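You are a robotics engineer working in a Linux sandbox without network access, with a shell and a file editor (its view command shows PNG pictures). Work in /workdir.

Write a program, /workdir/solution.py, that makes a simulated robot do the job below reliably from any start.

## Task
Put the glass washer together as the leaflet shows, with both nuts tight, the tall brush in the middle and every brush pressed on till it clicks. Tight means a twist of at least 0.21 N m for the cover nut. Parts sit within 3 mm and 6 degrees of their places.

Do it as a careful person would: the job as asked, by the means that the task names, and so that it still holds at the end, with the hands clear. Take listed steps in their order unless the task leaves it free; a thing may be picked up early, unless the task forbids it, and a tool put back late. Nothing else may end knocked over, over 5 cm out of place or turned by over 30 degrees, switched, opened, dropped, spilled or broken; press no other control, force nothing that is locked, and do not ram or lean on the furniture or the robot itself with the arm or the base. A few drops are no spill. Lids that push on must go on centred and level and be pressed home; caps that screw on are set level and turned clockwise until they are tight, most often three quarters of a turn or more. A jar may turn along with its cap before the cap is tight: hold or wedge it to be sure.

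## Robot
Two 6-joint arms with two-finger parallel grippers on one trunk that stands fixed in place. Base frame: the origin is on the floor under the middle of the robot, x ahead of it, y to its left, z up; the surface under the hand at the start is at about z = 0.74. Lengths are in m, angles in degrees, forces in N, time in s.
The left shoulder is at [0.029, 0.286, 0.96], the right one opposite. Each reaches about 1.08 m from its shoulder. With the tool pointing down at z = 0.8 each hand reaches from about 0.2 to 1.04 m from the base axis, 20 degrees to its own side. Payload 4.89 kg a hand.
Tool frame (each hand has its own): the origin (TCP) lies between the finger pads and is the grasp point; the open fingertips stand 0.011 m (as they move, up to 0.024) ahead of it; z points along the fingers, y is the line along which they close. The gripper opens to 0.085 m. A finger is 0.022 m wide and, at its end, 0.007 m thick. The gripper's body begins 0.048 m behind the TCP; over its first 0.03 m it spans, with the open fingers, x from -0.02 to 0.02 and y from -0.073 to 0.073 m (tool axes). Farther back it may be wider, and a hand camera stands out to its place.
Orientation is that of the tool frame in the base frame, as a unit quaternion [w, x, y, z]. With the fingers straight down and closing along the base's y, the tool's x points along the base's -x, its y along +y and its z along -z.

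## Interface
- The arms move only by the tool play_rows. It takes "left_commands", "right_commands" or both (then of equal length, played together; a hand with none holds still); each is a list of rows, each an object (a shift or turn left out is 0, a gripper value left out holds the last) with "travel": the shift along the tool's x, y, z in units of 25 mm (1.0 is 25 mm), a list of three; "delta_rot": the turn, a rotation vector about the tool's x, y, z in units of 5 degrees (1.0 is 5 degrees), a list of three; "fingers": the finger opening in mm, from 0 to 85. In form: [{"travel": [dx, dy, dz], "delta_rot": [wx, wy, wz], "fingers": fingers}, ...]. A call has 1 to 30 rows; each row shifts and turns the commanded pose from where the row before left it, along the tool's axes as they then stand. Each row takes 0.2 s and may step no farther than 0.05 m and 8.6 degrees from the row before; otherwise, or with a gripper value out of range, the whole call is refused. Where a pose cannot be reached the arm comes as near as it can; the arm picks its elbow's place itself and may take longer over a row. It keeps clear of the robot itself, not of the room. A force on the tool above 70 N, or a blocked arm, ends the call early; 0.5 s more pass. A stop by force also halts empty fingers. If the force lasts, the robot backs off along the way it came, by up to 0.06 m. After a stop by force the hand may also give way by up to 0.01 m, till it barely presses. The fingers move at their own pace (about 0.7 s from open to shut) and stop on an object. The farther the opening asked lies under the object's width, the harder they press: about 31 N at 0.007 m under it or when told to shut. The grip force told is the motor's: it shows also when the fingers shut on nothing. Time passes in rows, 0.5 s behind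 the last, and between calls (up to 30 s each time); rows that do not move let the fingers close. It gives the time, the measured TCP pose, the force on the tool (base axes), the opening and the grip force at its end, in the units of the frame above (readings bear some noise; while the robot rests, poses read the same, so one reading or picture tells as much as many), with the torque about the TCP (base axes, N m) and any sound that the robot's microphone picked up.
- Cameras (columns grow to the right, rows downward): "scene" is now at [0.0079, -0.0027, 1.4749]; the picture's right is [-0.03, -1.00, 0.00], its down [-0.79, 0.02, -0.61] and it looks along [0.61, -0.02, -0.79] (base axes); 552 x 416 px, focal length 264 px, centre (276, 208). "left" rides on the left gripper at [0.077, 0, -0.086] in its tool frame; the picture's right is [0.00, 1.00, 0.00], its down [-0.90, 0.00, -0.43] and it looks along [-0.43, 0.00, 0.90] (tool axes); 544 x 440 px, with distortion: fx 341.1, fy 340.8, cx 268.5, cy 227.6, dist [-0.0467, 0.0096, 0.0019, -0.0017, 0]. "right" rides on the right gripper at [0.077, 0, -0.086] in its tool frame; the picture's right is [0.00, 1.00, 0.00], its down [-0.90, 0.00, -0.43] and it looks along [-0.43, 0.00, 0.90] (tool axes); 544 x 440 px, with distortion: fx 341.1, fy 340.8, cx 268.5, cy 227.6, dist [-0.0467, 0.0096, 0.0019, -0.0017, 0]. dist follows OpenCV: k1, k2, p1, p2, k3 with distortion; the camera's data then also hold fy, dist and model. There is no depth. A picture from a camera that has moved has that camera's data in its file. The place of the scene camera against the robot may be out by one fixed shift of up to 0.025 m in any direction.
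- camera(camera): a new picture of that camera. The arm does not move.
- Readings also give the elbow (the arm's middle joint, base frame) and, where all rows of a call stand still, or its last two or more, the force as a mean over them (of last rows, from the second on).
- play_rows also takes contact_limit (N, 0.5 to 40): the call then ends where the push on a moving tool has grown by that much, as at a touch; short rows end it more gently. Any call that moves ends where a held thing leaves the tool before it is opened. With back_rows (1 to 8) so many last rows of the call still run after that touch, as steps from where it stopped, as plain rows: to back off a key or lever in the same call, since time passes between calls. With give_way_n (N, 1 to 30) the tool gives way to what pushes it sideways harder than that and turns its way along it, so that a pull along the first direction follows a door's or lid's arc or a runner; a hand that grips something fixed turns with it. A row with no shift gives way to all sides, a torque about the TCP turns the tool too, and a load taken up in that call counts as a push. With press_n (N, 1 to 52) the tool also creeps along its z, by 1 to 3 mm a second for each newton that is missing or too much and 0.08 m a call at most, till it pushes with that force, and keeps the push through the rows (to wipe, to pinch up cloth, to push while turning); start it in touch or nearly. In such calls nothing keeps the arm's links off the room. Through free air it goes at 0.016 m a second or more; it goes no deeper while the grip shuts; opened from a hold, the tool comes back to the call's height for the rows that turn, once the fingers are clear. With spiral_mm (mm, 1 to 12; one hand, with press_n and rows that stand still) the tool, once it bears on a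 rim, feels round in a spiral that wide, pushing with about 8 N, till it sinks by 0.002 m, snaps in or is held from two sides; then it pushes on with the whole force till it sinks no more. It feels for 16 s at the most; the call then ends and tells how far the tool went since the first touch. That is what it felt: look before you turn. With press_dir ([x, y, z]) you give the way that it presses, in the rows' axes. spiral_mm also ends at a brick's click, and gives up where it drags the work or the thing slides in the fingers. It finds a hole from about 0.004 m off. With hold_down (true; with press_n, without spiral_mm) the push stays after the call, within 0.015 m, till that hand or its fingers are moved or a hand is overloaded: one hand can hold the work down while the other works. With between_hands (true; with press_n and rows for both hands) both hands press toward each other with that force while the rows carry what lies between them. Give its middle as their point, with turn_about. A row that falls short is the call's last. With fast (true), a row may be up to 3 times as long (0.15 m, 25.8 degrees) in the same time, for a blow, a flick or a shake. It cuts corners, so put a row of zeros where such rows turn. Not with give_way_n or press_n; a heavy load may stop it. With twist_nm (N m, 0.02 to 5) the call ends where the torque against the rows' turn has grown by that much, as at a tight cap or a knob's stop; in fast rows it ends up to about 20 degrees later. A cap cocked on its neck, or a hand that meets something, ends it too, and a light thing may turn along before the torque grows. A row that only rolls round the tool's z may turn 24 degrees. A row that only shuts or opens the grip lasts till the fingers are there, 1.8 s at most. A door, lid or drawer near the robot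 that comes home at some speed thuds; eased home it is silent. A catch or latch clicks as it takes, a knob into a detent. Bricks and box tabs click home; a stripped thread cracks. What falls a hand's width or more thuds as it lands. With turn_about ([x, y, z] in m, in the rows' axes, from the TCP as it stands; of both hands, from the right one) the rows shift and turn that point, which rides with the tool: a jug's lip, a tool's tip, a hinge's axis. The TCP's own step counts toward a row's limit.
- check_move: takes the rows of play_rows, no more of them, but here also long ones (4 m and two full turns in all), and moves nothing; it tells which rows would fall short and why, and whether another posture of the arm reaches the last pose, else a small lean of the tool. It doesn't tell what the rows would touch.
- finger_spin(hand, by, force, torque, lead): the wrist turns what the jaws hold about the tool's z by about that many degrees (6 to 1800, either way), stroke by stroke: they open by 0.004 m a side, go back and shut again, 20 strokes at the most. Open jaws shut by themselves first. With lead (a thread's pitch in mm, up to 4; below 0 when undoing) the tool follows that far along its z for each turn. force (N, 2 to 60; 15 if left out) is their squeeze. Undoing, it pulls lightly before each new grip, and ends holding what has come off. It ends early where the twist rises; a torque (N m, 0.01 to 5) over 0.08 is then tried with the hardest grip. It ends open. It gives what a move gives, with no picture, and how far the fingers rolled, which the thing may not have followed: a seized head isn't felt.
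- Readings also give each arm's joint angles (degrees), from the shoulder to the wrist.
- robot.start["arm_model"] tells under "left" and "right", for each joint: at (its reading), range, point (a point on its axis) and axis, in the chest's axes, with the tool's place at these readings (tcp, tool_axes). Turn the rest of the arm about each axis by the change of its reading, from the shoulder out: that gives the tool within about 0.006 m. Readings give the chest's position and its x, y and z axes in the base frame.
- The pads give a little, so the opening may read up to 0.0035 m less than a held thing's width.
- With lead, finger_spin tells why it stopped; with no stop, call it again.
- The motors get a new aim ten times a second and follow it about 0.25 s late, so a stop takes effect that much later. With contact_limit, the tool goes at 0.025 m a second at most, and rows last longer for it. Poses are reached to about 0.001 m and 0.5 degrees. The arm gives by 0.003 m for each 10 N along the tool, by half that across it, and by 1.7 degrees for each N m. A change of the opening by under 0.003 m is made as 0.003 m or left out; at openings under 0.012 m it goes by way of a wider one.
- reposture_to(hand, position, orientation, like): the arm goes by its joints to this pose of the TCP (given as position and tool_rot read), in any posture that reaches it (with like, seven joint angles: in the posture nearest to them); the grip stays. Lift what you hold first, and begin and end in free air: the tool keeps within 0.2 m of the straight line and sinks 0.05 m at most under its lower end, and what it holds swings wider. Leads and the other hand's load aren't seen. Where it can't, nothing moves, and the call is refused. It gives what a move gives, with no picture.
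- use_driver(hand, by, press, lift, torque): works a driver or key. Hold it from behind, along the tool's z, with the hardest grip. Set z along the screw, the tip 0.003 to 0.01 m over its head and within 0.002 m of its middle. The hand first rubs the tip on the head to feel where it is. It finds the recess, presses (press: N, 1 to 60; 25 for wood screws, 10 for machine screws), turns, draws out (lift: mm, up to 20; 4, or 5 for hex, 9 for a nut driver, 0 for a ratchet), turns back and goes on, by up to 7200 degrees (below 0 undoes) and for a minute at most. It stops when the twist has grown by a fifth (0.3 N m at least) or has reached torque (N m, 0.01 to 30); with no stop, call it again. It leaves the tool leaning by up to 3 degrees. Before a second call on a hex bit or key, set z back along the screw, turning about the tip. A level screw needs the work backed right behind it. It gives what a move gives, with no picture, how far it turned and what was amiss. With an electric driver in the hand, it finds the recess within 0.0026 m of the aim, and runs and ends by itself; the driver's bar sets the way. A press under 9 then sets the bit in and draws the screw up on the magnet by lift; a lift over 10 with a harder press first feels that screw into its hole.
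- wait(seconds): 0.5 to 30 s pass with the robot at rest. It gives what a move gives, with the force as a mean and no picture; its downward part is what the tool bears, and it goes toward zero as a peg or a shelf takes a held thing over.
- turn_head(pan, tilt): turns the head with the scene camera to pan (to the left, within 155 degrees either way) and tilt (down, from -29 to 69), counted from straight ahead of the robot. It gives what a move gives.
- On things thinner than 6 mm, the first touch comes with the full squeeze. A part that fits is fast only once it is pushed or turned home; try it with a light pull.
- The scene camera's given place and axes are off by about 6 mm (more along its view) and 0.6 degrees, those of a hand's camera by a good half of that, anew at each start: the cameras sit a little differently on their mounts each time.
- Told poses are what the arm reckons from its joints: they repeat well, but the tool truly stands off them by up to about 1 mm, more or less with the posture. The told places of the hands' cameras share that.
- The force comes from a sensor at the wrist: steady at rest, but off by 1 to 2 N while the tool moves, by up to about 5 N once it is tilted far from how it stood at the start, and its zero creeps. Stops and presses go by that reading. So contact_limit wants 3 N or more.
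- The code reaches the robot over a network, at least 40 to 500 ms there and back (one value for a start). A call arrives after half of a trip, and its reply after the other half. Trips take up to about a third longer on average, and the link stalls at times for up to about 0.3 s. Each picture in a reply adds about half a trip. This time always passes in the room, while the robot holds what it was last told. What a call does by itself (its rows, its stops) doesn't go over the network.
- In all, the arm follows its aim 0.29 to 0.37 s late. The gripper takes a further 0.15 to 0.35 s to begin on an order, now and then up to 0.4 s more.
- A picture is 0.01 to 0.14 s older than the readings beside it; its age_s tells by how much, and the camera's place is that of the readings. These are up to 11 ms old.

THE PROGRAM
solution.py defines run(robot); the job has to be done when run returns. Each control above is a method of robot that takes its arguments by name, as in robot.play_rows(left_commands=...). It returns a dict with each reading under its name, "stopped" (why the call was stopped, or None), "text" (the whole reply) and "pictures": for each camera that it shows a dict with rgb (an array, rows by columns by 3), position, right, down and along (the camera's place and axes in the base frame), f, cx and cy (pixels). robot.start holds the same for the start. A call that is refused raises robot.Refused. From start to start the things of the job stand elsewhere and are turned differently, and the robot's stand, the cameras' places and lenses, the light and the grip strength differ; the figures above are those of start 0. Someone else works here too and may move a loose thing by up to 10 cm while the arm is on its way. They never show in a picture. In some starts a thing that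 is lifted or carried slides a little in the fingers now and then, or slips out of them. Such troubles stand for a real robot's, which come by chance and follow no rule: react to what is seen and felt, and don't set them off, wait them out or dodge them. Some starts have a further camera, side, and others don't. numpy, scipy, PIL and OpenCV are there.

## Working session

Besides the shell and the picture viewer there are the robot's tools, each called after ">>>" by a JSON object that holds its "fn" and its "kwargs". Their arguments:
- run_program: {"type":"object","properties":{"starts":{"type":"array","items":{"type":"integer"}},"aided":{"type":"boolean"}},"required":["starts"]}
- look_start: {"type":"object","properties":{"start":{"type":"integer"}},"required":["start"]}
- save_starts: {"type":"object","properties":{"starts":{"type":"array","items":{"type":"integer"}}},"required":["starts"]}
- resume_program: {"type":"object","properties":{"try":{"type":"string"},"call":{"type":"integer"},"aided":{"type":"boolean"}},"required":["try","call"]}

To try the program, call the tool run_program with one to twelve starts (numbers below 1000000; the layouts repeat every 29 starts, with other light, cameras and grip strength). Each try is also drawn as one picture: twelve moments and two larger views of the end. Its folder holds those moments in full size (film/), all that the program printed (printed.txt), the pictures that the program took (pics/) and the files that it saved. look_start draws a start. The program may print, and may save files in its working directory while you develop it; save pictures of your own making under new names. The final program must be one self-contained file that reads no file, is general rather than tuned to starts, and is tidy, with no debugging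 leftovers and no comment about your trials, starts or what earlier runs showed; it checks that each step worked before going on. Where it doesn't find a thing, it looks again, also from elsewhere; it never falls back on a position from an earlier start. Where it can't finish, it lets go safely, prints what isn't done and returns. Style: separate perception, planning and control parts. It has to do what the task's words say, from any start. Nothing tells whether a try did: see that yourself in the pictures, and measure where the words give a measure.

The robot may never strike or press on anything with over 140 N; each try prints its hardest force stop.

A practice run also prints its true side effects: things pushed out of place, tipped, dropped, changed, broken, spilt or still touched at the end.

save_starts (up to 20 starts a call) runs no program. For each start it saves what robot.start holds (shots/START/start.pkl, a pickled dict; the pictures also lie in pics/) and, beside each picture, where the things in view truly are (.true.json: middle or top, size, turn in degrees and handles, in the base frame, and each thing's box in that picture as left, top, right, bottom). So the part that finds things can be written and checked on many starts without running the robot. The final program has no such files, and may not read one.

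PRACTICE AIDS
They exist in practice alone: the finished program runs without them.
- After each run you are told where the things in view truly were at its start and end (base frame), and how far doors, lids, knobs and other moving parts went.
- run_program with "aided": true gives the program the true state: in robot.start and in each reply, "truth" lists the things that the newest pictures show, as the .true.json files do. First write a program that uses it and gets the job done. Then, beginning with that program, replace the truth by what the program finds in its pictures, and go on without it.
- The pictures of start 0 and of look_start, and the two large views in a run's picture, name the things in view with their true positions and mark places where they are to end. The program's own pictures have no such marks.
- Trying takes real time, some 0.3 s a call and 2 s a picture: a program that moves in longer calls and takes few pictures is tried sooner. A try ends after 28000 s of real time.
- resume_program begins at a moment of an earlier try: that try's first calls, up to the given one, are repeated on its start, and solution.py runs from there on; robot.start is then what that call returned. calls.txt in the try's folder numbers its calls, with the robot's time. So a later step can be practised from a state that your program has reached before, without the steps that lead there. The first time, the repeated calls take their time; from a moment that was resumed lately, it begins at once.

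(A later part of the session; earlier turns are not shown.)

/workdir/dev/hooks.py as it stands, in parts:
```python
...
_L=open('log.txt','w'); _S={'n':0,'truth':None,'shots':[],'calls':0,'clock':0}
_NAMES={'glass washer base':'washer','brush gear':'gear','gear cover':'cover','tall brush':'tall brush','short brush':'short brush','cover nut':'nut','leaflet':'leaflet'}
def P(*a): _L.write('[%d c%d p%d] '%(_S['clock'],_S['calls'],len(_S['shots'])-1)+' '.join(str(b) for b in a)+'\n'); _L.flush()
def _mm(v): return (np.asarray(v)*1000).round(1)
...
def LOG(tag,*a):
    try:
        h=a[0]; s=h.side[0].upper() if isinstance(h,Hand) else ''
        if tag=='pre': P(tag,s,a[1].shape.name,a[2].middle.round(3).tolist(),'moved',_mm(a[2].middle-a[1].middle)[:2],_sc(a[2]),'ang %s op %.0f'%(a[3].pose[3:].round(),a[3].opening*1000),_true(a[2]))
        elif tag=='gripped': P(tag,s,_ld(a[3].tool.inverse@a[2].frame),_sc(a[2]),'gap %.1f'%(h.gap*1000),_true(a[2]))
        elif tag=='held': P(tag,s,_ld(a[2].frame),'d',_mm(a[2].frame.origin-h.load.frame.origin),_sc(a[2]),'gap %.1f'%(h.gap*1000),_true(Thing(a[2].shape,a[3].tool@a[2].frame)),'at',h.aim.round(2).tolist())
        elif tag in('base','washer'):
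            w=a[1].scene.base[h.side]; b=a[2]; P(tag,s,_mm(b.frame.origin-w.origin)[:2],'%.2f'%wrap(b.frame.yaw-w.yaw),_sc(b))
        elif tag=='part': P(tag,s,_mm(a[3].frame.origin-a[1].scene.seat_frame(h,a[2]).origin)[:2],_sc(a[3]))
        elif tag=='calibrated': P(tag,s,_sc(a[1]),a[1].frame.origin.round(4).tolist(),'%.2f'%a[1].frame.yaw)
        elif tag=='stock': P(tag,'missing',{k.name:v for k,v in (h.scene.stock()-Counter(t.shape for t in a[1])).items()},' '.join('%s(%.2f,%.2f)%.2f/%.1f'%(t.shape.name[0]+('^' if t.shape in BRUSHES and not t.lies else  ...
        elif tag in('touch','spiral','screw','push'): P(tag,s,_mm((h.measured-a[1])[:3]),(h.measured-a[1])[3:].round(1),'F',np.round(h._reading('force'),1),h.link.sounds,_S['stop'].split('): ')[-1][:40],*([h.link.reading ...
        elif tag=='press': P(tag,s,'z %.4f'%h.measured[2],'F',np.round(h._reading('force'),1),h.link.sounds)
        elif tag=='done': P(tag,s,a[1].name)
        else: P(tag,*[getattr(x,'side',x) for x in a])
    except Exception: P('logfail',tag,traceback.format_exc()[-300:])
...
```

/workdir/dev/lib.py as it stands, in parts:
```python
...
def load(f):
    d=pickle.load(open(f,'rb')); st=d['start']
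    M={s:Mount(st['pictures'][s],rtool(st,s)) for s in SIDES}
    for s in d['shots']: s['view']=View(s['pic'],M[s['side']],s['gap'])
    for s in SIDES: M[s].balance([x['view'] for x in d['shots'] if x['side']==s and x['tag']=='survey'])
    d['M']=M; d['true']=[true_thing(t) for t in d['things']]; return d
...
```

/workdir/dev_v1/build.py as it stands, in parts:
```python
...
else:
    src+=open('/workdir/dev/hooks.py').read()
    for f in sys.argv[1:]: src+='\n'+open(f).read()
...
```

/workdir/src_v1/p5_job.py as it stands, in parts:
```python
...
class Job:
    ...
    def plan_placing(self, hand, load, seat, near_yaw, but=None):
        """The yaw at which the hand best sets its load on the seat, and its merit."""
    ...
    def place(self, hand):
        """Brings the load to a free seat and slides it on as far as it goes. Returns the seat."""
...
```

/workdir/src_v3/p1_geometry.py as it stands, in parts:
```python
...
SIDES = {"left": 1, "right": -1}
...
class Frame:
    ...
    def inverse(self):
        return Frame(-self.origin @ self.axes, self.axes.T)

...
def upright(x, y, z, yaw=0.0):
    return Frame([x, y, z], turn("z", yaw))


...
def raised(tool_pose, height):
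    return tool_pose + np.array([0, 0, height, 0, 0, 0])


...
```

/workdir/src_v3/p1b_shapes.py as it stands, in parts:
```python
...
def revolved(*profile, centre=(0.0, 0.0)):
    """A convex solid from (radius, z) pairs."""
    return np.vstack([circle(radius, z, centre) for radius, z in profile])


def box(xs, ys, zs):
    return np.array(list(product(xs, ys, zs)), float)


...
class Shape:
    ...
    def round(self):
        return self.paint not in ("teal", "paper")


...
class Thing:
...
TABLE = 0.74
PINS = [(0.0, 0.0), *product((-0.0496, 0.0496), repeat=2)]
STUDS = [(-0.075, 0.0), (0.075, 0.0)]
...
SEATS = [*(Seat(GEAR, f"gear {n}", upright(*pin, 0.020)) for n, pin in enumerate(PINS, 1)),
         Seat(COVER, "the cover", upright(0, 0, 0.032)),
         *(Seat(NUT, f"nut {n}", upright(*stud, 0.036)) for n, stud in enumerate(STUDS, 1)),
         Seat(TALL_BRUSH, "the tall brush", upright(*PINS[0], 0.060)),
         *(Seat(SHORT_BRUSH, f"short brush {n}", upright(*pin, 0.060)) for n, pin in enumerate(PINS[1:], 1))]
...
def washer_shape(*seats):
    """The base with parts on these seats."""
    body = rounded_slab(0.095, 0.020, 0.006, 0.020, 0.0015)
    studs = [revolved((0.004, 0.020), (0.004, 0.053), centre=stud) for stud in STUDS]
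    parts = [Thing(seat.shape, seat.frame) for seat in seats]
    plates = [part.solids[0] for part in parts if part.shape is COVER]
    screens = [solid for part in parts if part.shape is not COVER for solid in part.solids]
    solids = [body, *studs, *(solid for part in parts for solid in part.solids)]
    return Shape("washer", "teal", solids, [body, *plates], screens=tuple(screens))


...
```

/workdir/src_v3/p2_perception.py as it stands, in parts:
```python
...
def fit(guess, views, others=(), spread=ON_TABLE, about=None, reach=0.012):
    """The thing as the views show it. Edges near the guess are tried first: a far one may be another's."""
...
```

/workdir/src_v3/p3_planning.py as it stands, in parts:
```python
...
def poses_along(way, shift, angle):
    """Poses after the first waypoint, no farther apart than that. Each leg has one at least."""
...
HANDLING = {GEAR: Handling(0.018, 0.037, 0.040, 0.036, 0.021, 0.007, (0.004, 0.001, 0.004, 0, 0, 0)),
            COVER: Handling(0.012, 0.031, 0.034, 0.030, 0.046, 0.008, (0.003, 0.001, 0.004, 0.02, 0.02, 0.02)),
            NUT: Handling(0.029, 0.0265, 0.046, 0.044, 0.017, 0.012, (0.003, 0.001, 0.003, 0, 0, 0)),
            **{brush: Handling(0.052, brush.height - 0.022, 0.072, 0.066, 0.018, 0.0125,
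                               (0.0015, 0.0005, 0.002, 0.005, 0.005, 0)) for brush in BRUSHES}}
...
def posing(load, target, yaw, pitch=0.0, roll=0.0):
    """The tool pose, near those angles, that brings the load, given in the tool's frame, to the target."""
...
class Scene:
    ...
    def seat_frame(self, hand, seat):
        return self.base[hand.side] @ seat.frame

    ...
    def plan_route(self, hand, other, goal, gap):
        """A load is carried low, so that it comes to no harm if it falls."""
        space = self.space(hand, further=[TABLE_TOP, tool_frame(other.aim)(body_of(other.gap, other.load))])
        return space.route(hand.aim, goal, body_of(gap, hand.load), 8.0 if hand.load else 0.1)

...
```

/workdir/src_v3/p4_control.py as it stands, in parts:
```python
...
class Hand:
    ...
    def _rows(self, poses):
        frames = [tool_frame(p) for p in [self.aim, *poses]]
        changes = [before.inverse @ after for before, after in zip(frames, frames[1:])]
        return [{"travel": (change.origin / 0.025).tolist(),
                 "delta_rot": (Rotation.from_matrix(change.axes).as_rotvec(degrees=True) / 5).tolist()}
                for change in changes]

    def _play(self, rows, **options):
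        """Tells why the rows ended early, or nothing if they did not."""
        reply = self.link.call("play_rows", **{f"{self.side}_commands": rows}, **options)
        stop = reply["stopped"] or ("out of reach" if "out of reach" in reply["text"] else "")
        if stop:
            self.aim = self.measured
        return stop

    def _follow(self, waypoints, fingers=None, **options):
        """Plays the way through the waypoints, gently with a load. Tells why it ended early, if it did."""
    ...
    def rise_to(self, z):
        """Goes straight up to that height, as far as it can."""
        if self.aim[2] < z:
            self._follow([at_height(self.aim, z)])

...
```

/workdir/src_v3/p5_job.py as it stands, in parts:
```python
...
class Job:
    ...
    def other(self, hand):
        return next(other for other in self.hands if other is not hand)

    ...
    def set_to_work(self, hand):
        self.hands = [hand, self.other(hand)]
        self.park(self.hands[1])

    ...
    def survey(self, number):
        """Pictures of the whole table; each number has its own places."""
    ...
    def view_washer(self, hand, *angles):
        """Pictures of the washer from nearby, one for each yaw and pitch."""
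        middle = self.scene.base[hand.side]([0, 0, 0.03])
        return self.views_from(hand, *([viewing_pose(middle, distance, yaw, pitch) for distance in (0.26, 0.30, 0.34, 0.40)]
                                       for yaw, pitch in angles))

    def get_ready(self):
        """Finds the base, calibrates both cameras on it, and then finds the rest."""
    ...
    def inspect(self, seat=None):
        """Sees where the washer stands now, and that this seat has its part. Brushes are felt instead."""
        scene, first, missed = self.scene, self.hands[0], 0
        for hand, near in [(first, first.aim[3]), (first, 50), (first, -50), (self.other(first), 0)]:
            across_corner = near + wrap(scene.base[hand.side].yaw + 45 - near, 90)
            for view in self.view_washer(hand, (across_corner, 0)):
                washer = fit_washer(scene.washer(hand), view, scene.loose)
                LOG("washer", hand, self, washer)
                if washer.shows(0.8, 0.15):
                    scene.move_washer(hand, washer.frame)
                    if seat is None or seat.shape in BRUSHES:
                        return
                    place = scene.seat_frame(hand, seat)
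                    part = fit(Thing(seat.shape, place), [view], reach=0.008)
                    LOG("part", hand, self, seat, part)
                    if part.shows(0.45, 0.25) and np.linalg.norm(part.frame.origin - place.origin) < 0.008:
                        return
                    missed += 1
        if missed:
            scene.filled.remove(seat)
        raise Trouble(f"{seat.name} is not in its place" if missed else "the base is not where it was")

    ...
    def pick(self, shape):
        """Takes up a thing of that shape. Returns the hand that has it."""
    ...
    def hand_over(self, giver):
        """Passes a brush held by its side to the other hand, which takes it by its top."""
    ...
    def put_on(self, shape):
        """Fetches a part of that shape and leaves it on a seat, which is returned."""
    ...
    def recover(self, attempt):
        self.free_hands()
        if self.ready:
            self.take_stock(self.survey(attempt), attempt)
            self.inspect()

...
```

View /tmp/s.png

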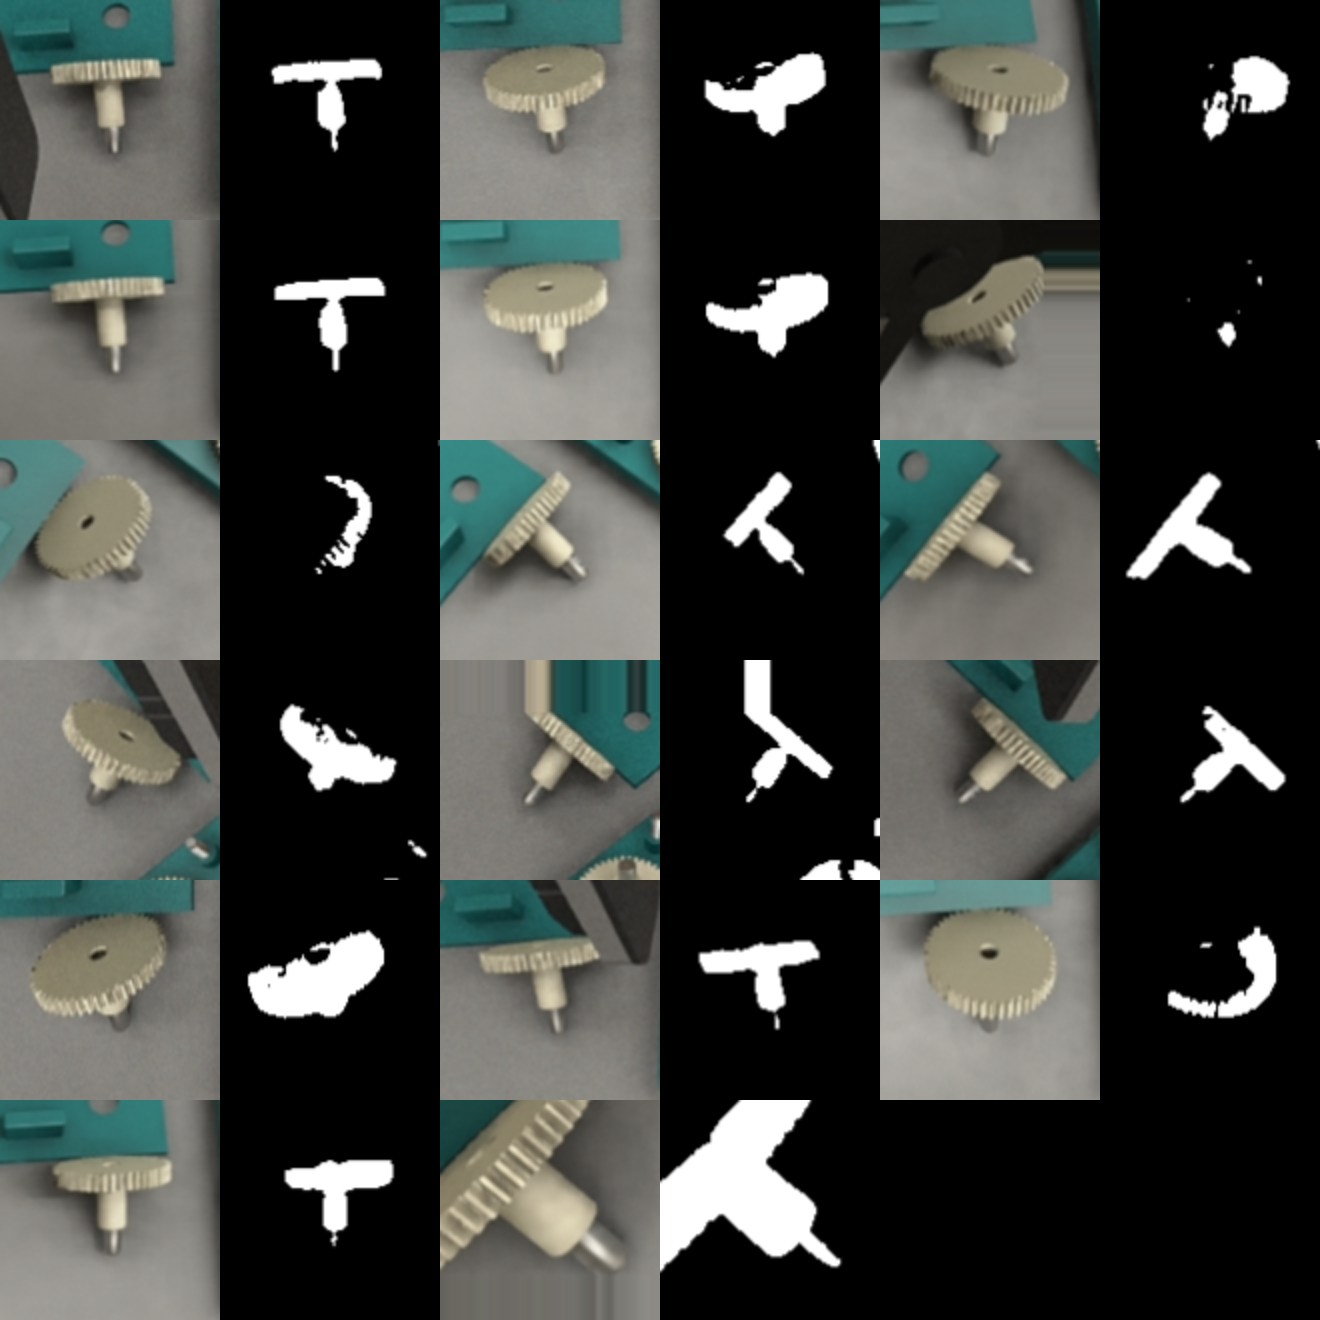

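```bash
cd /workdir && python - <<'E'
import re
def sub(f,a,b):
    s=open(f).read(); assert s.count(a)==1,(f,a,s.count(a)); open(f,'w').write(s.replace(a,b))
sub('src/p5_job.py','''                    part = fit(Thing(seat.shape, place), [view], reach=0.008)
''','''                    play = (0.003, 0.003, HANDLING[seat.shape].rest, 0, 0, 0.02)
                    part = fit(Thing(seat.shape, place), [view], spread=play, reach=0.008)
''')
sub('src/p5_job.py','np.linalg.norm(part.frame.origin - place.origin) < 0.008','np.linalg.norm((part.frame.origin - place.origin)[:2]) < 0.008')
sub('src/p1b_shapes.py','''    studs = [revolved((0.004, 0.020), (0.004, 0.053), centre=stud) for stud in STUDS]
''','''    posts = [revolved((0.004, 0.020), (0.004, top), centre=centre)
             for centres, top in ((STUDS, 0.053), (PINS, 0.041)) for centre in centres]
''')
sub('src/p1b_shapes.py','[body, *studs, *(solid','[body, *posts, *(solid')
sub('dev/hooks.py',"_mm(a[3].frame.origin-a[1].scene.seat_frame(h,a[2]).origin)[:2]","_mm(a[3].frame.origin-a[1].scene.seat_frame(h,a[2]).origin)")
E
cat > dev/x_drop.py <<'E'
# data collection: the program opens its own fingers near the washer, then takes pictures
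_rng=None
def _drop(j,shape):
    hand=j.pick(shape)
    if hand.load.lies: hand=j.hand_over(hand)
    seat,yaw=j.scene.plan_placing(hand,hand.load,hand.aim[3])[0]
    goal=raised(posing(hand.load,j.scene.seat_frame(hand,seat),yaw),HANDLING[shape].entry+0.015)
    j.set_to_work(hand); way=j.scene.plan_route(hand,j.other(hand),goal,hand.gap)
    poses=poses_along([hand.aim,*way],0.025,4.4); k=max(len(poses)-1-int(_rng.integers(0,7)),0)
    if k>6: hand._follow(list(poses[:k-5]))
    rows=hand._rows(poses[max(k-5,0) if k>6 else 0:k+1]); rows[max(len(rows)-2,0)]['fingers']=HANDLING[shape].width*1000+5
    hand._play(rows); hand.aim=hand.measured; hand.load=None; hand._play([{}]*5)
    hand.rise_to(1.05); n0=len(_S['shots']); j.survey(0)
    if 1: j.view_washer(hand,(45,0),(135*SIDES[hand.side],0),(-45,0),(0,-25))
    b=j.scene.base[hand.side]; T={(q['name'],tuple(q['centre'])):q for s in _S['shots'][n0:] for q in s['truth']}
    known=[t for t in j.scene.loose if t.shape is shape]+[Thing(s.shape,b@s.frame) for s in j.scene.filled if s.shape is shape]
    new=[q for q in T.values() if _NAMES[q['name']]==shape.name and all(np.linalg.norm(t.middle-q['centre'])>0.02 for t in known)]
    base=[q for q in T.values() if q['name']=='glass washer base'][0]
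    q=new[0] if new else None
    P('DROP',shape.name,'rows before end',len(poses)-1-k,'views',n0,len(_S['shots']),'filled',[SEATS.index(s) for s in j.scene.filled],q and (_mm(b.inverse(q['centre'])).round().tolist(),q['tilt'],q['yaw'],q['centre']),'base moved',_mm(np.array(base['centre'])-b.origin)[:2])
    _S.setdefault('drops',[]).append(dict(shape=shape.name,views=(n0,len(_S['shots'])),filled=[SEATS.index(s) for s in j.scene.filled],true=q,loose=[(t.shape.name,t.frame.origin,t.frame.axes) for t in j.scene.loose],base=(b.origin,b.axes)))
    pickle.dump(_S['drops'],open('drops.pkl','wb'))
    if q is None or np.abs(b.inverse(q['centre'])[:2]).max()<0.125: return False
    j.scene.loose.append(Thing(Shape('junk','black',[box((-.05,.05),(-.05,.05),(0,.07))],[box((-.05,.05),(-.05,.05),(0,.07))]),upright(*q['centre'][:2],TABLE)))
    return True
def _assemble(j):
    global _rng
    _rng=np.random.default_rng(int(abs(j.hands[0].aim[0])*1e6)+SEED)
    j.get_ready(); first=FIRST(_rng)
    for n,seat in enumerate(list(SEATS)):
        for attempt in range(3):
            try:
                if attempt: j.recover(attempt-1)
                if n>=first:
                    if not _drop(j,seat.shape) or (n+1<len(SEATS) and SEATS[n+1].shape.paint!=seat.shape.paint): return
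                else: j.inspect(j.put_on(seat.shape))
                break
            except Trouble as t: P('TROUBLE',t)
Job.assemble=_assemble
SEED=0
FIRST=lambda r: r.choice([0,1,2,3,4,5,6,6,7,7,8,9,10])
E
python dev/build.py dev/x_drop.py
```

```text
1798 lines
```

>>> {"fn": "run_program", "kwargs": {"starts": [0,1,2,3,4,5,6,7,8,9,10,11], "aided": true}}

```text
start 0: the program ran to its end; ended at 439 s after 303 calls; force stops 0; side effects: none; picture: runs/021_start0/film.png
truly, at the start (base frame, m): glass washer base middle [0.571, -0.046, 0.767], turned -113.0 degrees; brush gear middle [0.606, 0.212, 0.769], turned 31.0 degrees; brush gear middle [0.42, 0.182, 0.769], turned 33.0 degrees; brush gear middle [0.603, -0.405, 0.769], turned 18.0 degrees; brush gear middle [0.436, -0.252, 0.769], turned 178.0 degrees; brush gear middle [0.551, -0.252, 0.769], turned -56.0 degrees; gear cover middle [0.476, 0.398, 0.753], turned 172.0 degrees; tall brush middle [0.459, -0.461, 0.766], turned 164.0 degrees; short brush middle [0.785, -0.424, 0.766], turned -38.0 degrees; short brush middle [0.676, -0.27, 0.766], turned 37.0 degrees; short brush middle [0.673, 0.368, 0.766], turned 2.0 degrees; short brush middle [0.702, 0.51, 0.766], turned 52.0 degrees; cover nut middle [0.375, 0.091, 0.749], turned 6.0 degrees; cover nut middle [0.772, -0.213, 0.749], turned 178.0 degrees; leaflet middle [0.918, 0.031, 0.873], turned -90.0 degrees
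truly, at the end (base frame, m): glass washer base middle [0.571, -0.046, 0.767], turned -113.0 degrees; brush gear middle [0.545, 0.019, 0.789], turned -16.0 degrees; brush gear middle [0.598, -0.111, 0.789], turned -12.0 degrees; brush gear middle [0.636, -0.019, 0.789], turned 17.0 degrees; brush gear middle [0.506, -0.072, 0.789], turned 178.0 degrees; brush gear middle [0.57, -0.046, 0.789], turned -56.0 degrees; gear cover middle [0.571, -0.046, 0.785], turned -113.0 degrees; tall brush middle [0.459, -0.461, 0.766], turned 164.0 degrees; short brush middle [0.785, -0.424, 0.766], turned -38.0 degrees; short brush middle [0.676, -0.27, 0.766], turned 37.0 degrees; short brush middle [0.673, 0.368, 0.766], turned 2.0 degrees; short brush middle [0.702, 0.51, 0.766], turned 52.0 degrees; cover nut middle [0.542, -0.115, 0.793], turned 7.0 degrees; cover nut middle [0.658, 0.05, 0.749], turned 175.0 degrees

start 1: the program ran to its end; ended at 498 s after 312 calls; force stops 0; side effects: none; picture: runs/021_start1/film.png
truly, at the start (base frame, m): glass washer base middle [0.389, -0.126, 0.767], turned 95.0 degrees; brush gear middle [0.372, 0.077, 0.769], turned 159.0 degrees; brush gear middle [0.355, 0.276, 0.769], turned 52.0 degrees; brush gear middle [0.793, -0.282, 0.769], turned 143.0 degrees; brush gear middle [0.461, -0.331, 0.769], turned 176.0 degrees; brush gear middle [0.718, -0.435, 0.769], turned 23.0 degrees; gear cover middle [0.595, 0.129, 0.753], turned 87.0 degrees; tall brush middle [0.511, -0.54, 0.766], turned 47.0 degrees; short brush middle [0.591, -0.388, 0.766], turned -46.0 degrees; short brush middle [0.586, -0.269, 0.766], turned 13.0 degrees; short brush middle [0.63, 0.347, 0.766], turned 150.0 degrees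; short brush middle [0.391, 0.409, 0.766], turned -61.0 degrees; cover nut middle [0.593, -0.072, 0.749], turned 107.0 degrees; cover nut middle [0.527, -0.061, 0.749], turned 77.0 degrees; leaflet middle [0.865, 0.042, 0.873], turned -97.0 degrees
truly, at the end (base frame, m): glass washer base middle [0.389, -0.126, 0.767], turned 95.0 degrees; brush gear middle [0.344, -0.18, 0.789], turned -178.0 degrees; brush gear middle [0.336, -0.081, 0.789], turned 37.0 degrees; brush gear middle [0.435, -0.073, 0.789], turned 158.0 degrees; brush gear middle [0.389, -0.126, 0.789], turned 176.0 degrees; brush gear middle [0.443, -0.172, 0.789], turned 7.0 degrees; gear cover middle [0.389, -0.127, 0.785], turned 95.0 degrees; tall brush middle [0.511, -0.54, 0.766], turned 47.0 degrees; short brush middle [0.591, -0.388, 0.766], turned -46.0 degrees; short brush middle [0.586, -0.269, 0.766], turned 13.0 degrees; short brush middle [0.63, 0.347, 0.766], turned 150.0 degrees; short brush middle [0.391, 0.409, 0.766], turned -61.0 degrees; cover nut middle [0.448, 0.091, 0.748], turned -140.0 degrees; cover nut middle [0.396, -0.201, 0.793], turned 76.0 degrees

start 2: the program ran to its end; ended at 538 s after 302 calls; force stops 0; side effects: none; picture: runs/021_start2/film.png
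truly, at the start (base frame, m): glass washer base middle [0.571, -0.006, 0.767], turned -91.0 degrees; brush gear middle [0.724, 0.062, 0.769], turned -168.0 degrees; brush gear middle [0.414, -0.147, 0.769], turned 8.0 degrees; brush gear middle [0.528, -0.283, 0.769], turned -135.0 degrees; gear cover middle [0.664, 0.229, 0.753], turned -81.0 degrees; tall brush middle [0.657, -0.467, 0.766], turned 78.0 degrees; short brush middle [0.482, -0.407, 0.766], turned 44.0 degrees; short brush middle [0.683, -0.198, 0.766], turned 162.0 degrees; short brush middle [0.805, 0.407, 0.766], turned -139.0 degrees; short brush middle [0.609, 0.416, 0.766], turned -102.0 degrees; cover nut middle [0.742, -0.298, 0.749], turned 55.0 degrees; cover nut middle [0.75, -0.12, 0.749], turned -180.0 degrees; leaflet middle [0.903, 0.091, 0.873], turned -90.0 degrees
truly, at the end (base frame, m): glass washer base middle [0.571, -0.006, 0.767], turned -91.0 degrees; brush gear middle [0.62, -0.056, 0.789], turned 102.0 degrees; brush gear middle [0.521, -0.055, 0.789], turned 129.0 degrees; brush gear middle [0.571, -0.005, 0.789], turned -168.0 degrees; brush gear middle [0.621, 0.043, 0.789], turned 23.0 degrees; brush gear middle [0.522, 0.044, 0.789], turned -150.0 degrees; gear cover middle [0.571, -0.006, 0.785], turned -91.0 degrees; tall brush middle [0.657, -0.467, 0.766], turned 78.0 degrees; short brush middle [0.482, -0.407, 0.766], turned 44.0 degrees; short brush middle [0.661, -0.263, 0.766], turned -109.0 degrees; short brush middle [0.805, 0.407, 0.766], turned -139.0 degrees; short brush middle [0.609, 0.416, 0.766], turned -102.0 degrees; cover nut middle [0.568, -0.215, 0.749], turned 50.0 degrees; cover nut middle [0.699, -0.147, 0.748], turned 138.0 degrees

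start 3: the program ran to its end; ended at 198 s after 122 calls; force stops 0; side effects: none; picture: runs/021_start3/film.png
truly, at the start (base frame, m): glass washer base middle [0.561, 0.066, 0.767], turned -89.0 degrees; brush gear middle [0.448, 0.268, 0.769], turned 52.0 degrees; brush gear middle [0.44, 0.429, 0.769], turned 92.0 degrees; brush gear middle [0.614, -0.177, 0.769], turned -164.0 degrees; brush gear middle [0.404, 0.03, 0.769], turned 156.0 degrees; brush gear middle [0.695, -0.342, 0.769], turned 47.0 degrees; gear cover middle [0.678, 0.277, 0.753], turned -89.0 degrees; tall brush middle [0.471, -0.143, 0.766], turned -114.0 degrees; short brush middle [0.532, -0.376, 0.766], turned -144.0 degrees; short brush middle [0.721, -0.231, 0.766], turned -176.0 degrees; short brush middle [0.743, 0.465, 0.766], turned -167.0 degrees; short brush middle [0.566, 0.504, 0.766], turned 88.0 degrees; cover nut middle [0.757, -0.045, 0.749], turned 179.0 degrees; cover nut middle [0.659, -0.101, 0.749], turned -101.0 degrees; leaflet middle [0.917, 0.126, 0.873], turned -87.0 degrees
truly, at the end (base frame, m): glass washer base middle [0.561, 0.066, 0.767], turned -89.0 degrees; brush gear middle [0.517, 0.188, 0.78], turned 58.0 degrees; brush gear middle [0.44, 0.429, 0.769], turned 92.0 degrees; brush gear middle [0.614, -0.177, 0.769], turned -164.0 degrees; brush gear middle [0.404, 0.03, 0.769], turned 156.0 degrees; brush gear middle [0.695, -0.342, 0.769], turned 47.0 degrees; gear cover middle [0.678, 0.277, 0.753], turned -89.0 degrees; tall brush middle [0.471, -0.143, 0.766], turned -114.0 degrees; short brush middle [0.532, -0.376, 0.766], turned -144.0 degrees; short brush middle [0.721, -0.231, 0.766], turned -176.0 degrees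; short brush middle [0.743, 0.465, 0.766], turned -167.0 degrees; short brush middle [0.566, 0.504, 0.766], turned 88.0 degrees; cover nut middle [0.757, -0.045, 0.749], turned 179.0 degrees; cover nut middle [0.659, -0.101, 0.749], turned -101.0 degrees

start 4: the program ran to its end; ended at 396 s after 223 calls; force stops 0; side effects: none; picture: runs/021_start4/film.png
truly, at the start (base frame, m): glass washer base middle [0.47, -0.068, 0.767], turned -86.0 degrees; brush gear middle [0.637, -0.055, 0.769], turned 6.0 degrees; brush gear middle [0.4, 0.346, 0.769], turned 153.0 degrees; brush gear middle [0.734, -0.392, 0.769], turned 163.0 degrees; brush gear middle [0.31, -0.186, 0.769], turned -163.0 degrees; brush gear middle [0.278, -0.011, 0.769], turned -9.0 degrees; gear cover middle [0.554, 0.156, 0.753], turned -9.0 degrees; tall brush middle [0.517, -0.468, 0.766], turned 49.0 degrees; short brush middle [0.37, -0.475, 0.766], turned 64.0 degrees; short brush middle [0.405, -0.33, 0.766], turned 11.0 degrees; short brush middle [0.6, 0.327, 0.798], turned -71.0 degrees; short brush middle [0.5, 0.35, 0.798], turned -109.0 degrees; cover nut middle [0.543, -0.212, 0.749], turned -50.0 degrees; cover nut middle [0.592, -0.323, 0.749], turned 43.0 degrees; leaflet middle [0.812, -0.042, 0.873], turned -88.0 degrees
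truly, at the end (base frame, m): glass washer base middle [0.47, -0.068, 0.767], turned -86.0 degrees; brush gear middle [0.417, -0.022, 0.789], turned -8.0 degrees; brush gear middle [0.424, -0.121, 0.789], turned 168.0 degrees; brush gear middle [0.471, -0.068, 0.789], turned 163.0 degrees; brush gear middle [0.517, -0.016, 0.789], turned -148.0 degrees; brush gear middle [0.523, -0.115, 0.789], turned -24.0 degrees; gear cover middle [0.455, 0.081, 0.773], turned -36.0 degrees; tall brush middle [0.517, -0.468, 0.766], turned 49.0 degrees; short brush middle [0.37, -0.475, 0.766], turned 64.0 degrees; short brush middle [0.405, -0.33, 0.766], turned 11.0 degrees; short brush middle [0.6, 0.327, 0.798], turned -71.0 degrees; short brush middle [0.5, 0.35, 0.798], turned -109.0 degrees; cover nut middle [0.543, -0.212, 0.749], turned -50.0 degrees; cover nut middle [0.592, -0.323, 0.749], turned 43.0 degrees

start 5: the program ran to its end; ended at 490 s after 341 calls; force stops 0; side effects: none; picture: runs/021_start5/film.png
truly, at the start (base frame, m): glass washer base middle [0.56, -0.098, 0.767], turned -89.0 degrees; brush gear middle [0.904, -0.396, 0.769], turned 112.0 degrees; brush gear middle [0.714, -0.412, 0.769], turned -38.0 degrees; gear cover middle [0.67, 0.125, 0.753], turned -87.0 degrees; tall brush middle [0.496, -0.629, 0.766], turned -53.0 degrees; short brush middle [0.548, -0.459, 0.766], turned 139.0 degrees; short brush middle [0.76, -0.125, 0.766], turned -41.0 degrees; short brush middle [0.697, 0.313, 0.766], turned 51.0 degrees; cover nut middle [0.785, -0.262, 0.749], turned 154.0 degrees; cover nut middle [0.774, -0.029, 0.749], turned -17.0 degrees; leaflet middle [0.943, -0.039, 0.873], turned -88.0 degrees
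truly, at the end (base frame, m): glass washer base middle [0.56, -0.098, 0.767], turned -89.0 degrees; brush gear middle [0.511, -0.148, 0.789], turned 129.0 degrees; brush gear middle [0.56, -0.098, 0.789], turned 172.0 degrees; brush gear middle [0.61, -0.147, 0.789], turned 98.0 degrees; brush gear middle [0.509, -0.05, 0.789], turned -76.0 degrees; brush gear middle [0.608, -0.048, 0.789], turned -23.0 degrees; gear cover middle [0.559, -0.099, 0.785], turned -89.0 degrees; short brush middle [0.548, -0.459, 0.766], turned 139.0 degrees; short brush middle [0.76, -0.125, 0.766], turned -41.0 degrees; short brush middle [0.697, 0.313, 0.766], turned 51.0 degrees; short brush middle [0.459, 0.353, 0.766], turned -33.0 degrees; cover nut middle [0.589, -0.287, 0.748], turned -173.0 degrees; cover nut middle [0.596, -0.116, 0.785], turned 75.0 degrees

start 6: the program ran to its end; ended at 331 s after 211 calls; force stops 0; side effects: none; picture: runs/021_start6/film.png
truly, at the start (base frame, m): glass washer base middle [0.46, 0.05, 0.767], turned -90.0 degrees; brush gear middle [0.563, 0.428, 0.769], turned -101.0 degrees; brush gear middle [0.694, -0.263, 0.769], turned -1.0 degrees; gear cover middle [0.579, 0.26, 0.753], turned 175.0 degrees; tall brush middle [0.62, -0.37, 0.766], turned 15.0 degrees; short brush middle [0.445, -0.243, 0.766], turned 121.0 degrees; short brush middle [0.562, -0.176, 0.766], turned 166.0 degrees; short brush middle [0.732, 0.404, 0.766], turned 89.0 degrees; short brush middle [0.456, 0.466, 0.766], turned -77.0 degrees; cover nut middle [0.595, -0.075, 0.749], turned 95.0 degrees; cover nut middle [0.639, 0.031, 0.749], turned 85.0 degrees; leaflet middle [0.819, 0.017, 0.873], turned -86.0 degrees
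truly, at the end (base frame, m): glass washer base middle [0.46, 0.05, 0.767], turned -90.0 degrees; brush gear middle [0.41, 0.1, 0.789], turned 53.0 degrees; brush gear middle [0.51, 0.0, 0.789], turned -116.0 degrees; brush gear middle [0.418, -0.037, 0.795], turned 5.0 degrees; brush gear middle [0.509, 0.1, 0.789], turned 80.0 degrees; brush gear middle [0.459, 0.05, 0.789], turned 113.0 degrees; gear cover middle [0.579, 0.26, 0.753], turned 175.0 degrees; tall brush middle [0.62, -0.37, 0.766], turned 15.0 degrees; short brush middle [0.445, -0.243, 0.766], turned 121.0 degrees; short brush middle [0.562, -0.176, 0.766], turned 166.0 degrees; short brush middle [0.732, 0.404, 0.766], turned 89.0 degrees; short brush middle [0.456, 0.466, 0.766], turned -77.0 degrees; cover nut middle [0.595, -0.075, 0.749], turned 95.0 degrees; cover nut middle [0.639, 0.031, 0.749], turned 85.0 degrees

start 7: the program ran to its end; ended at 569 s after 352 calls; force stops 0; side effects: none; picture: runs/021_start7/film.png
truly, at the start (base frame, m): glass washer base middle [0.527, 0.032, 0.767], turned 102.0 degrees; brush gear middle [0.487, 0.469, 0.769], turned -69.0 degrees; brush gear middle [0.51, 0.268, 0.769], turned 180.0 degrees; brush gear middle [0.726, -0.153, 0.769], turned -175.0 degrees; brush gear middle [0.646, -0.477, 0.769], turned 174.0 degrees; brush gear middle [0.429, -0.266, 0.769], turned -111.0 degrees; gear cover middle [0.678, 0.276, 0.753], turned -93.0 degrees; tall brush middle [0.684, -0.359, 0.766], turned 9.0 degrees; short brush middle [0.572, -0.26, 0.766], turned 85.0 degrees; short brush middle [0.764, -0.25, 0.766], turned -141.0 degrees; short brush middle [0.645, 0.464, 0.766], turned -114.0 degrees; short brush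 middle [0.4, 0.269, 0.766], turned 140.0 degrees; cover nut middle [0.773, 0.038, 0.749], turned 79.0 degrees; cover nut middle [0.783, -0.029, 0.749], turned -1.0 degrees
truly, at the end (base frame, m): glass washer base middle [0.527, 0.032, 0.767], turned 102.0 degrees; brush gear middle [0.505, 0.064, 0.799], turned -91.0 degrees; brush gear middle [0.515, 0.16, 0.779], turned -179.0 degrees; brush gear middle [0.726, -0.153, 0.769], turned -175.0 degrees; brush gear middle [0.54, 0.001, 0.795], turned 171.0 degrees; brush gear middle [0.429, -0.266, 0.769], turned -111.0 degrees; gear cover middle [0.678, 0.276, 0.753], turned -93.0 degrees; tall brush middle [0.684, -0.359, 0.766], turned 9.0 degrees; short brush middle [0.572, -0.26, 0.766], turned 85.0 degrees; short brush middle [0.764, -0.25, 0.766], turned -141.0 degrees; short brush middle [0.645, 0.464, 0.766], turned -114.0 degrees; short brush middle [0.4, 0.269, 0.766], turned 140.0 degrees; cover nut middle [0.773, 0.038, 0.749], turned 79.0 degrees; cover nut middle [0.783, -0.029, 0.749], turned -1.0 degrees

start 8: the program ran to its end; ended at 584 s after 317 calls; force stops 0; side effects: none; picture: runs/021_start8/film.png
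truly, at the start (base frame, m): glass washer base middle [0.666, 0.042, 0.767], turned 10.0 degrees; brush gear middle [0.443, 0.209, 0.769], turned -104.0 degrees; brush gear middle [0.394, 0.103, 0.769], turned -169.0 degrees; brush gear middle [0.852, -0.221, 0.769], turned -100.0 degrees; brush gear middle [0.498, 0.048, 0.769], turned 100.0 degrees; brush gear middle [0.465, -0.161, 0.769], turned 14.0 degrees; gear cover middle [0.679, 0.274, 0.753], turned -87.0 degrees; tall brush middle [0.669, -0.36, 0.766], turned 172.0 degrees; short brush middle [0.43, -0.452, 0.766], turned 138.0 degrees; short brush middle [0.585, -0.218, 0.766], turned -154.0 degrees; short brush middle [0.601, 0.441, 0.766], turned 82.0 degrees; short brush middle [0.456, 0.338, 0.766], turned 114.0 degrees; cover nut middle [0.471, -0.064, 0.749], turned 176.0 degrees; cover nut middle [0.751, -0.175, 0.749], turned -135.0 degrees; leaflet middle [0.905, 0.169, 0.873], turned -88.0 degrees
truly, at the end (base frame, m): glass washer base middle [0.666, 0.042, 0.767], turned 10.0 degrees; brush gear middle [0.723, 0.001, 0.789], turned -104.0 degrees; brush gear middle [0.707, 0.099, 0.789], turned -140.0 degrees; brush gear middle [0.626, -0.015, 0.789], turned -73.0 degrees; brush gear middle [0.666, 0.042, 0.789], turned 100.0 degrees; brush gear middle [0.609, 0.082, 0.789], turned 0.0 degrees; gear cover middle [0.666, 0.042, 0.785], turned 9.0 degrees; tall brush middle [0.669, -0.36, 0.766], turned 172.0 degrees; short brush middle [0.43, -0.452, 0.766], turned 138.0 degrees; short brush middle [0.585, -0.218, 0.766], turned -154.0 degrees; short brush middle [0.601, 0.441, 0.766], turned 82.0 degrees; short brush middle [0.456, 0.338, 0.766], turned 114.0 degrees; cover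 nut middle [0.592, 0.03, 0.793], turned 115.0 degrees; cover nut middle [0.74, 0.055, 0.793], turned 164.0 degrees

start 9: the program ran to its end; ended at 386 s after 246 calls; force stops 0; side effects: none; picture: runs/021_start9/film.png
truly, at the start (base frame, m): glass washer base middle [0.446, 0.037, 0.767], turned -88.0 degrees; brush gear middle [0.327, 0.206, 0.769], turned 6.0 degrees; brush gear middle [0.3, 0.315, 0.769], turned -100.0 degrees; brush gear middle [0.423, -0.148, 0.769], turned 150.0 degrees; brush gear middle [0.298, -0.186, 0.769], turned -124.0 degrees; brush gear middle [0.575, -0.264, 0.769], turned 26.0 degrees; gear cover middle [0.582, 0.273, 0.753], turned -82.0 degrees; tall brush middle [0.532, -0.128, 0.766], turned -171.0 degrees; short brush middle [0.453, -0.373, 0.766], turned -57.0 degrees; short brush middle [0.451, -0.256, 0.766], turned 158.0 degrees; short brush middle [0.628, 0.459, 0.766], turned 78.0 degrees; short brush middle [0.47, 0.459, 0.766], turned 116.0 degrees; cover nut middle [0.669, -0.165, 0.749], turned 45.0 degrees; cover nut middle [0.659, 0.055, 0.749], turned -97.0 degrees; leaflet middle [0.825, 0.161, 0.873], turned -93.0 degrees
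truly, at the end (base frame, m): glass washer base middle [0.446, 0.037, 0.767], turned -88.0 degrees; brush gear middle [0.446, 0.037, 0.789], turned 5.0 degrees; brush gear middle [0.394, 0.085, 0.789], turned -100.0 degrees; brush gear middle [0.398, -0.014, 0.789], turned 165.0 degrees; brush gear middle [0.493, 0.089, 0.789], turned -109.0 degrees; brush gear middle [0.498, -0.01, 0.789], turned 11.0 degrees; gear cover middle [0.446, 0.037, 0.785], turned -88.0 degrees; tall brush middle [0.534, -0.132, 0.765], turned -81.0 degrees; short brush middle [0.453, -0.373, 0.766], turned -57.0 degrees; short brush middle [0.451, -0.256, 0.766], turned 158.0 degrees; short brush middle [0.628, 0.459, 0.766], turned 78.0 degrees; short brush middle [0.47, 0.459, 0.766], turned 116.0 degrees; cover nut middle [0.669, -0.165, 0.749], turned 45.0 degrees; cover nut middle [0.483, -0.073, 0.749], turned -78.0 degrees

start 10: the program ran to its end; ended at 472 s after 303 calls; force stops 0; side effects: none; picture: runs/021_start10/film.png
truly, at the start (base frame, m): glass washer base middle [0.447, -0.075, 0.767], turned -97.0 degrees; brush gear middle [0.377, 0.113, 0.769], turned 14.0 degrees; brush gear middle [0.662, -0.255, 0.769], turned 166.0 degrees; gear cover middle [0.533, 0.196, 0.753], turned -91.0 degrees; tall brush middle [0.649, -0.422, 0.766], turned -31.0 degrees; short brush middle [0.64, 0.4, 0.766], turned -118.0 degrees; short brush middle [0.43, 0.407, 0.766], turned 168.0 degrees; cover nut middle [0.588, -0.044, 0.749], turned -90.0 degrees; cover nut middle [0.673, 0.008, 0.749], turned 22.0 degrees; leaflet middle [0.824, 0.029, 0.873], turned -84.0 degrees
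truly, at the end (base frame, m): glass washer base middle [0.447, -0.075, 0.767], turned -97.0 degrees; brush gear middle [0.49, -0.129, 0.789], turned -16.0 degrees; brush gear middle [0.403, -0.02, 0.789], turned -4.0 degrees; brush gear middle [0.391, -0.119, 0.789], turned -179.0 degrees; brush gear middle [0.446, -0.075, 0.789], turned -178.0 degrees; brush gear middle [0.502, -0.032, 0.789], turned -138.0 degrees; gear cover middle [0.447, -0.075, 0.785], turned -97.0 degrees; tall brush middle [0.649, -0.422, 0.766], turned -31.0 degrees; short brush middle [0.418, -0.471, 0.766], turned 84.0 degrees; short brush middle [0.422, -0.244, 0.766], turned 20.0 degrees; short brush middle [0.64, 0.4, 0.766], turned -118.0 degrees; short brush middle [0.43, 0.407, 0.766], turned 168.0 degrees; cover nut middle [0.602, -0.074, 0.749], turned -15.0 degrees; cover nut middle [0.482, -0.105, 0.785], turned 160.0 degrees

start 11: the program ran to its end; ended at 494 s after 303 calls; force stops 0; side effects: none; picture: runs/021_start11/film.png
truly, at the start (base frame, m): glass washer base middle [0.515, -0.013, 0.767], turned -156.0 degrees; brush gear middle [0.309, 0.131, 0.769], turned 138.0 degrees; brush gear middle [0.331, 0.257, 0.769], turned 28.0 degrees; brush gear middle [0.309, -0.065, 0.769], turned -83.0 degrees; brush gear middle [0.421, -0.256, 0.769], turned 85.0 degrees; brush gear middle [0.323, -0.277, 0.769], turned 2.0 degrees; gear cover middle [0.582, 0.221, 0.753], turned -88.0 degrees; tall brush middle [0.538, -0.495, 0.766], turned -78.0 degrees; short brush middle [0.376, -0.491, 0.766], turned -70.0 degrees; short brush middle [0.447, -0.356, 0.766], turned -170.0 degrees; short brush middle [0.774, 0.345, 0.766], turned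 65.0 degrees; short brush middle [0.526, 0.414, 0.766], turned 75.0 degrees; cover nut middle [0.561, -0.341, 0.749], turned -106.0 degrees; cover nut middle [0.633, -0.337, 0.749], turned -61.0 degrees; leaflet middle [0.817, -0.027, 0.873], turned -97.0 degrees
truly, at the end (base frame, m): glass washer base middle [0.515, -0.013, 0.767], turned -156.0 degrees; brush gear middle [0.516, -0.014, 0.789], turned 138.0 degrees; brush gear middle [0.414, 0.091, 0.769], turned 31.0 degrees; brush gear middle [0.542, -0.287, 0.758], turned -163.0 degrees; brush gear middle [0.581, -0.039, 0.789], turned 83.0 degrees; brush gear middle [0.524, -0.143, 0.78], turned 3.0 degrees; gear cover middle [0.582, 0.221, 0.753], turned -88.0 degrees; tall brush middle [0.538, -0.495, 0.766], turned -78.0 degrees; short brush middle [0.376, -0.491, 0.766], turned -70.0 degrees; short brush middle [0.447, -0.356, 0.766], turned -170.0 degrees; short brush middle [0.774, 0.345, 0.766], turned 65.0 degrees; short brush middle [0.526, 0.414, 0.766], turned 75.0 degrees; cover nut middle [0.562, -0.342, 0.749], turned -107.0 degrees; cover nut middle [0.633, -0.337, 0.749], turned -61.0 degrees
```

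```bash
cd /workdir && grep -H -E "DROP|Error|TROUBLE" runs/021_*/log.txt | sed 's/runs.021_start//; s/.log.txt//; s/rows before end/r/; s/filled \[[^]]*\]//' | cut -c1-190; grep -h " part " runs/021_*/log.txt | awk 'NR%4==0' | head -20
```

```text
0:[112 c65 p18] TROUBLE the gear is not where it was seen
0:[428 c296 p69] DROP nut r 3 views 58 70  ([122.0, -44.0, 9.0], 0, 175.0, [0.658, 0.05, 0.749]) base moved [ 0.6 -0.8]
1:[121 c65 p18] TROUBLE the gear is not where it was seen
1:[486 c305 p69] DROP nut r 4 views 58 70  ([212.0, -78.0, 8.0], 180, -140.0, [0.448, 0.091, 0.748]) base moved [0.7 0.4]
10:[386 c243 p55] DROP nut r 5 views 44 56  ([20.0, -154.0, 9.0], 0, -15.0, [0.602, -0.074, 0.749]) base moved [0.1 0.3]
10:[460 c296 p69] DROP nut r 4 views 58 70  ([20.0, -154.0, 9.0], 0, -15.0, [0.602, -0.074, 0.749]) base moved [0.1 0.3]
11:[232 c135 p35] DROP gear r 3 views 24 36  ([-51.0, 137.0, 29.0], 0, 31.0, [0.414, 0.091, 0.769]) base moved [-0.9  0.5]
11:[320 c190 p49] DROP gear r 4 views 38 50  ([-50.0, 135.0, 29.0], 0, 31.0, [0.414, 0.091, 0.769]) base moved [ 1.  -0.5]
11:[399 c243 p63] DROP gear r 6 views 52 64  ([-50.0, 135.0, 29.0], 0, 31.0, [0.414, 0.091, 0.769]) base moved [ 1.  -0.5]
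11:[481 c296 p77] DROP gear r 0 views 66 78  ([-50.0, 135.0, 29.0], 0, 31.0, [0.414, 0.091, 0.769]) base moved [ 1.  -0.5]
2:[442 c242 p55] DROP nut r 6 views 44 56  ([-209.0, 1.0, 9.0], 0, 50.0, [0.568, -0.215, 0.749]) base moved [-1.3 -0.2]
2:[525 c295 p69] DROP nut r 5 views 58 70  ([-209.0, 1.0, 9.0], 0, 50.0, [0.568, -0.215, 0.749]) base moved [-1.3 -0.2]
3:[186 c115 p31] DROP gear r 3 views 20 32  ([123.0, 42.0, 40.0], 24, 58.0, [0.517, 0.188, 0.78]) base moved [0.2 0.3]
4:[383 c216 p51] DROP cover r 4 views 40 52  ([149.0, 6.0, 33.0], 9, -36.0, [0.455, 0.081, 0.773]) base moved [-0.6 -0.8]
5:[147 c88 p22] TROUBLE the gear is not where it was seen
5:[413 c281 p65] DROP nut r 3 views 54 66  ([-190.0, -27.0, 8.0], 180, -173.0, [0.589, -0.287, 0.748]) base moved [ 1.1 -0.6]
5:[478 c334 p79] DROP nut r 3 views 68 80  ([-190.0, -27.0, 8.0], 180, -173.0, [0.589, -0.287, 0.748]) base moved [ 1.1 -0.6]
6:[320 c204 p47] DROP gear r 2 views 36 48  ([-88.0, 41.0, 55.0], 11, 5.0, [0.418, -0.037, 0.795]) base moved [ 0.4 -0.4]
7:[205 c115 p31] DROP gear r 5 views 20 32  ([127.0, -14.0, 39.0], 21, -179.0, [0.515, 0.16, 0.779]) base moved [-0.1 -0.9]
7:[300 c171 p45] DROP gear r 2 views 34 46  ([128.0, -14.0, 39.0], 21, -179.0, [0.515, 0.16, 0.779]) base moved [-0.3 -0.3]
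7:[310 c176 p46] TROUBLE the gear is not where it was seen
7:[556 c345 p95] DROP gear r 1 views 84 96  ([35.0, 15.0, 59.0], 21, -91.0, [0.505, 0.064, 0.799]) base moved [-0.1 -0.9]
8:[221 c113 p27] TROUBLE the left hand did not get there: stopped in row 5 (left hand): the held thing left the tool; the commanded pose is now the measured one
8:[566 c307 p70] DROP nut r 0 views 59 71  ([75.0, 0.0, 53.0], 0, 164.0, [0.74, 0.055, 0.793]) base moved [ 0.  -0.3]
9:[374 c239 p55] DROP nut r 2 views 44 56  ([-112.0, -33.0, 9.0], 0, -78.0, [0.483, -0.073, 0.749]) base moved [ 0.6 -0.4]
[269 c183 p43] part L [ 0.7 -1.  -1.2] sc 0.98/1.00
[199 c118 p31] part R [-0.1  0.7  0.5] sc 1.00/1.00
[339 c207 p47] part L [-0.   0.3  0.1] sc 0.96/1.00
[182 c106 p25] part R [-0.8 -0.9  1.8] sc 0.93/1.00
[307 c188 p41] part L [-3.3 -3.   5. ] sc 0.61/0.97
[225 c120 p29] part L [ 0.3 -0.2 -1.4] sc 1.00/1.00
[160 c83 p21] part R [0.4 0.7 0.9] sc 1.00/1.00
[295 c163 p37] part L [-0.   0.2  1.1] sc 0.95/1.00
[279 c184 p43] part R [ 0.3 -0.4 -0.7] sc 0.93/1.00
[173 c105 p25] part R [-0.  -0.1 -0.7] sc 0.96/1.00
[202 c102 p25] part L [-0.4  0.1  1. ] sc 0.93/1.00
[438 c233 p52] part L [ 0.3 -0.   0.3] sc 0.71/1.00
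[203 c125 p29] part R [-0.1  0.  -1.1] sc 0.96/1.00
```

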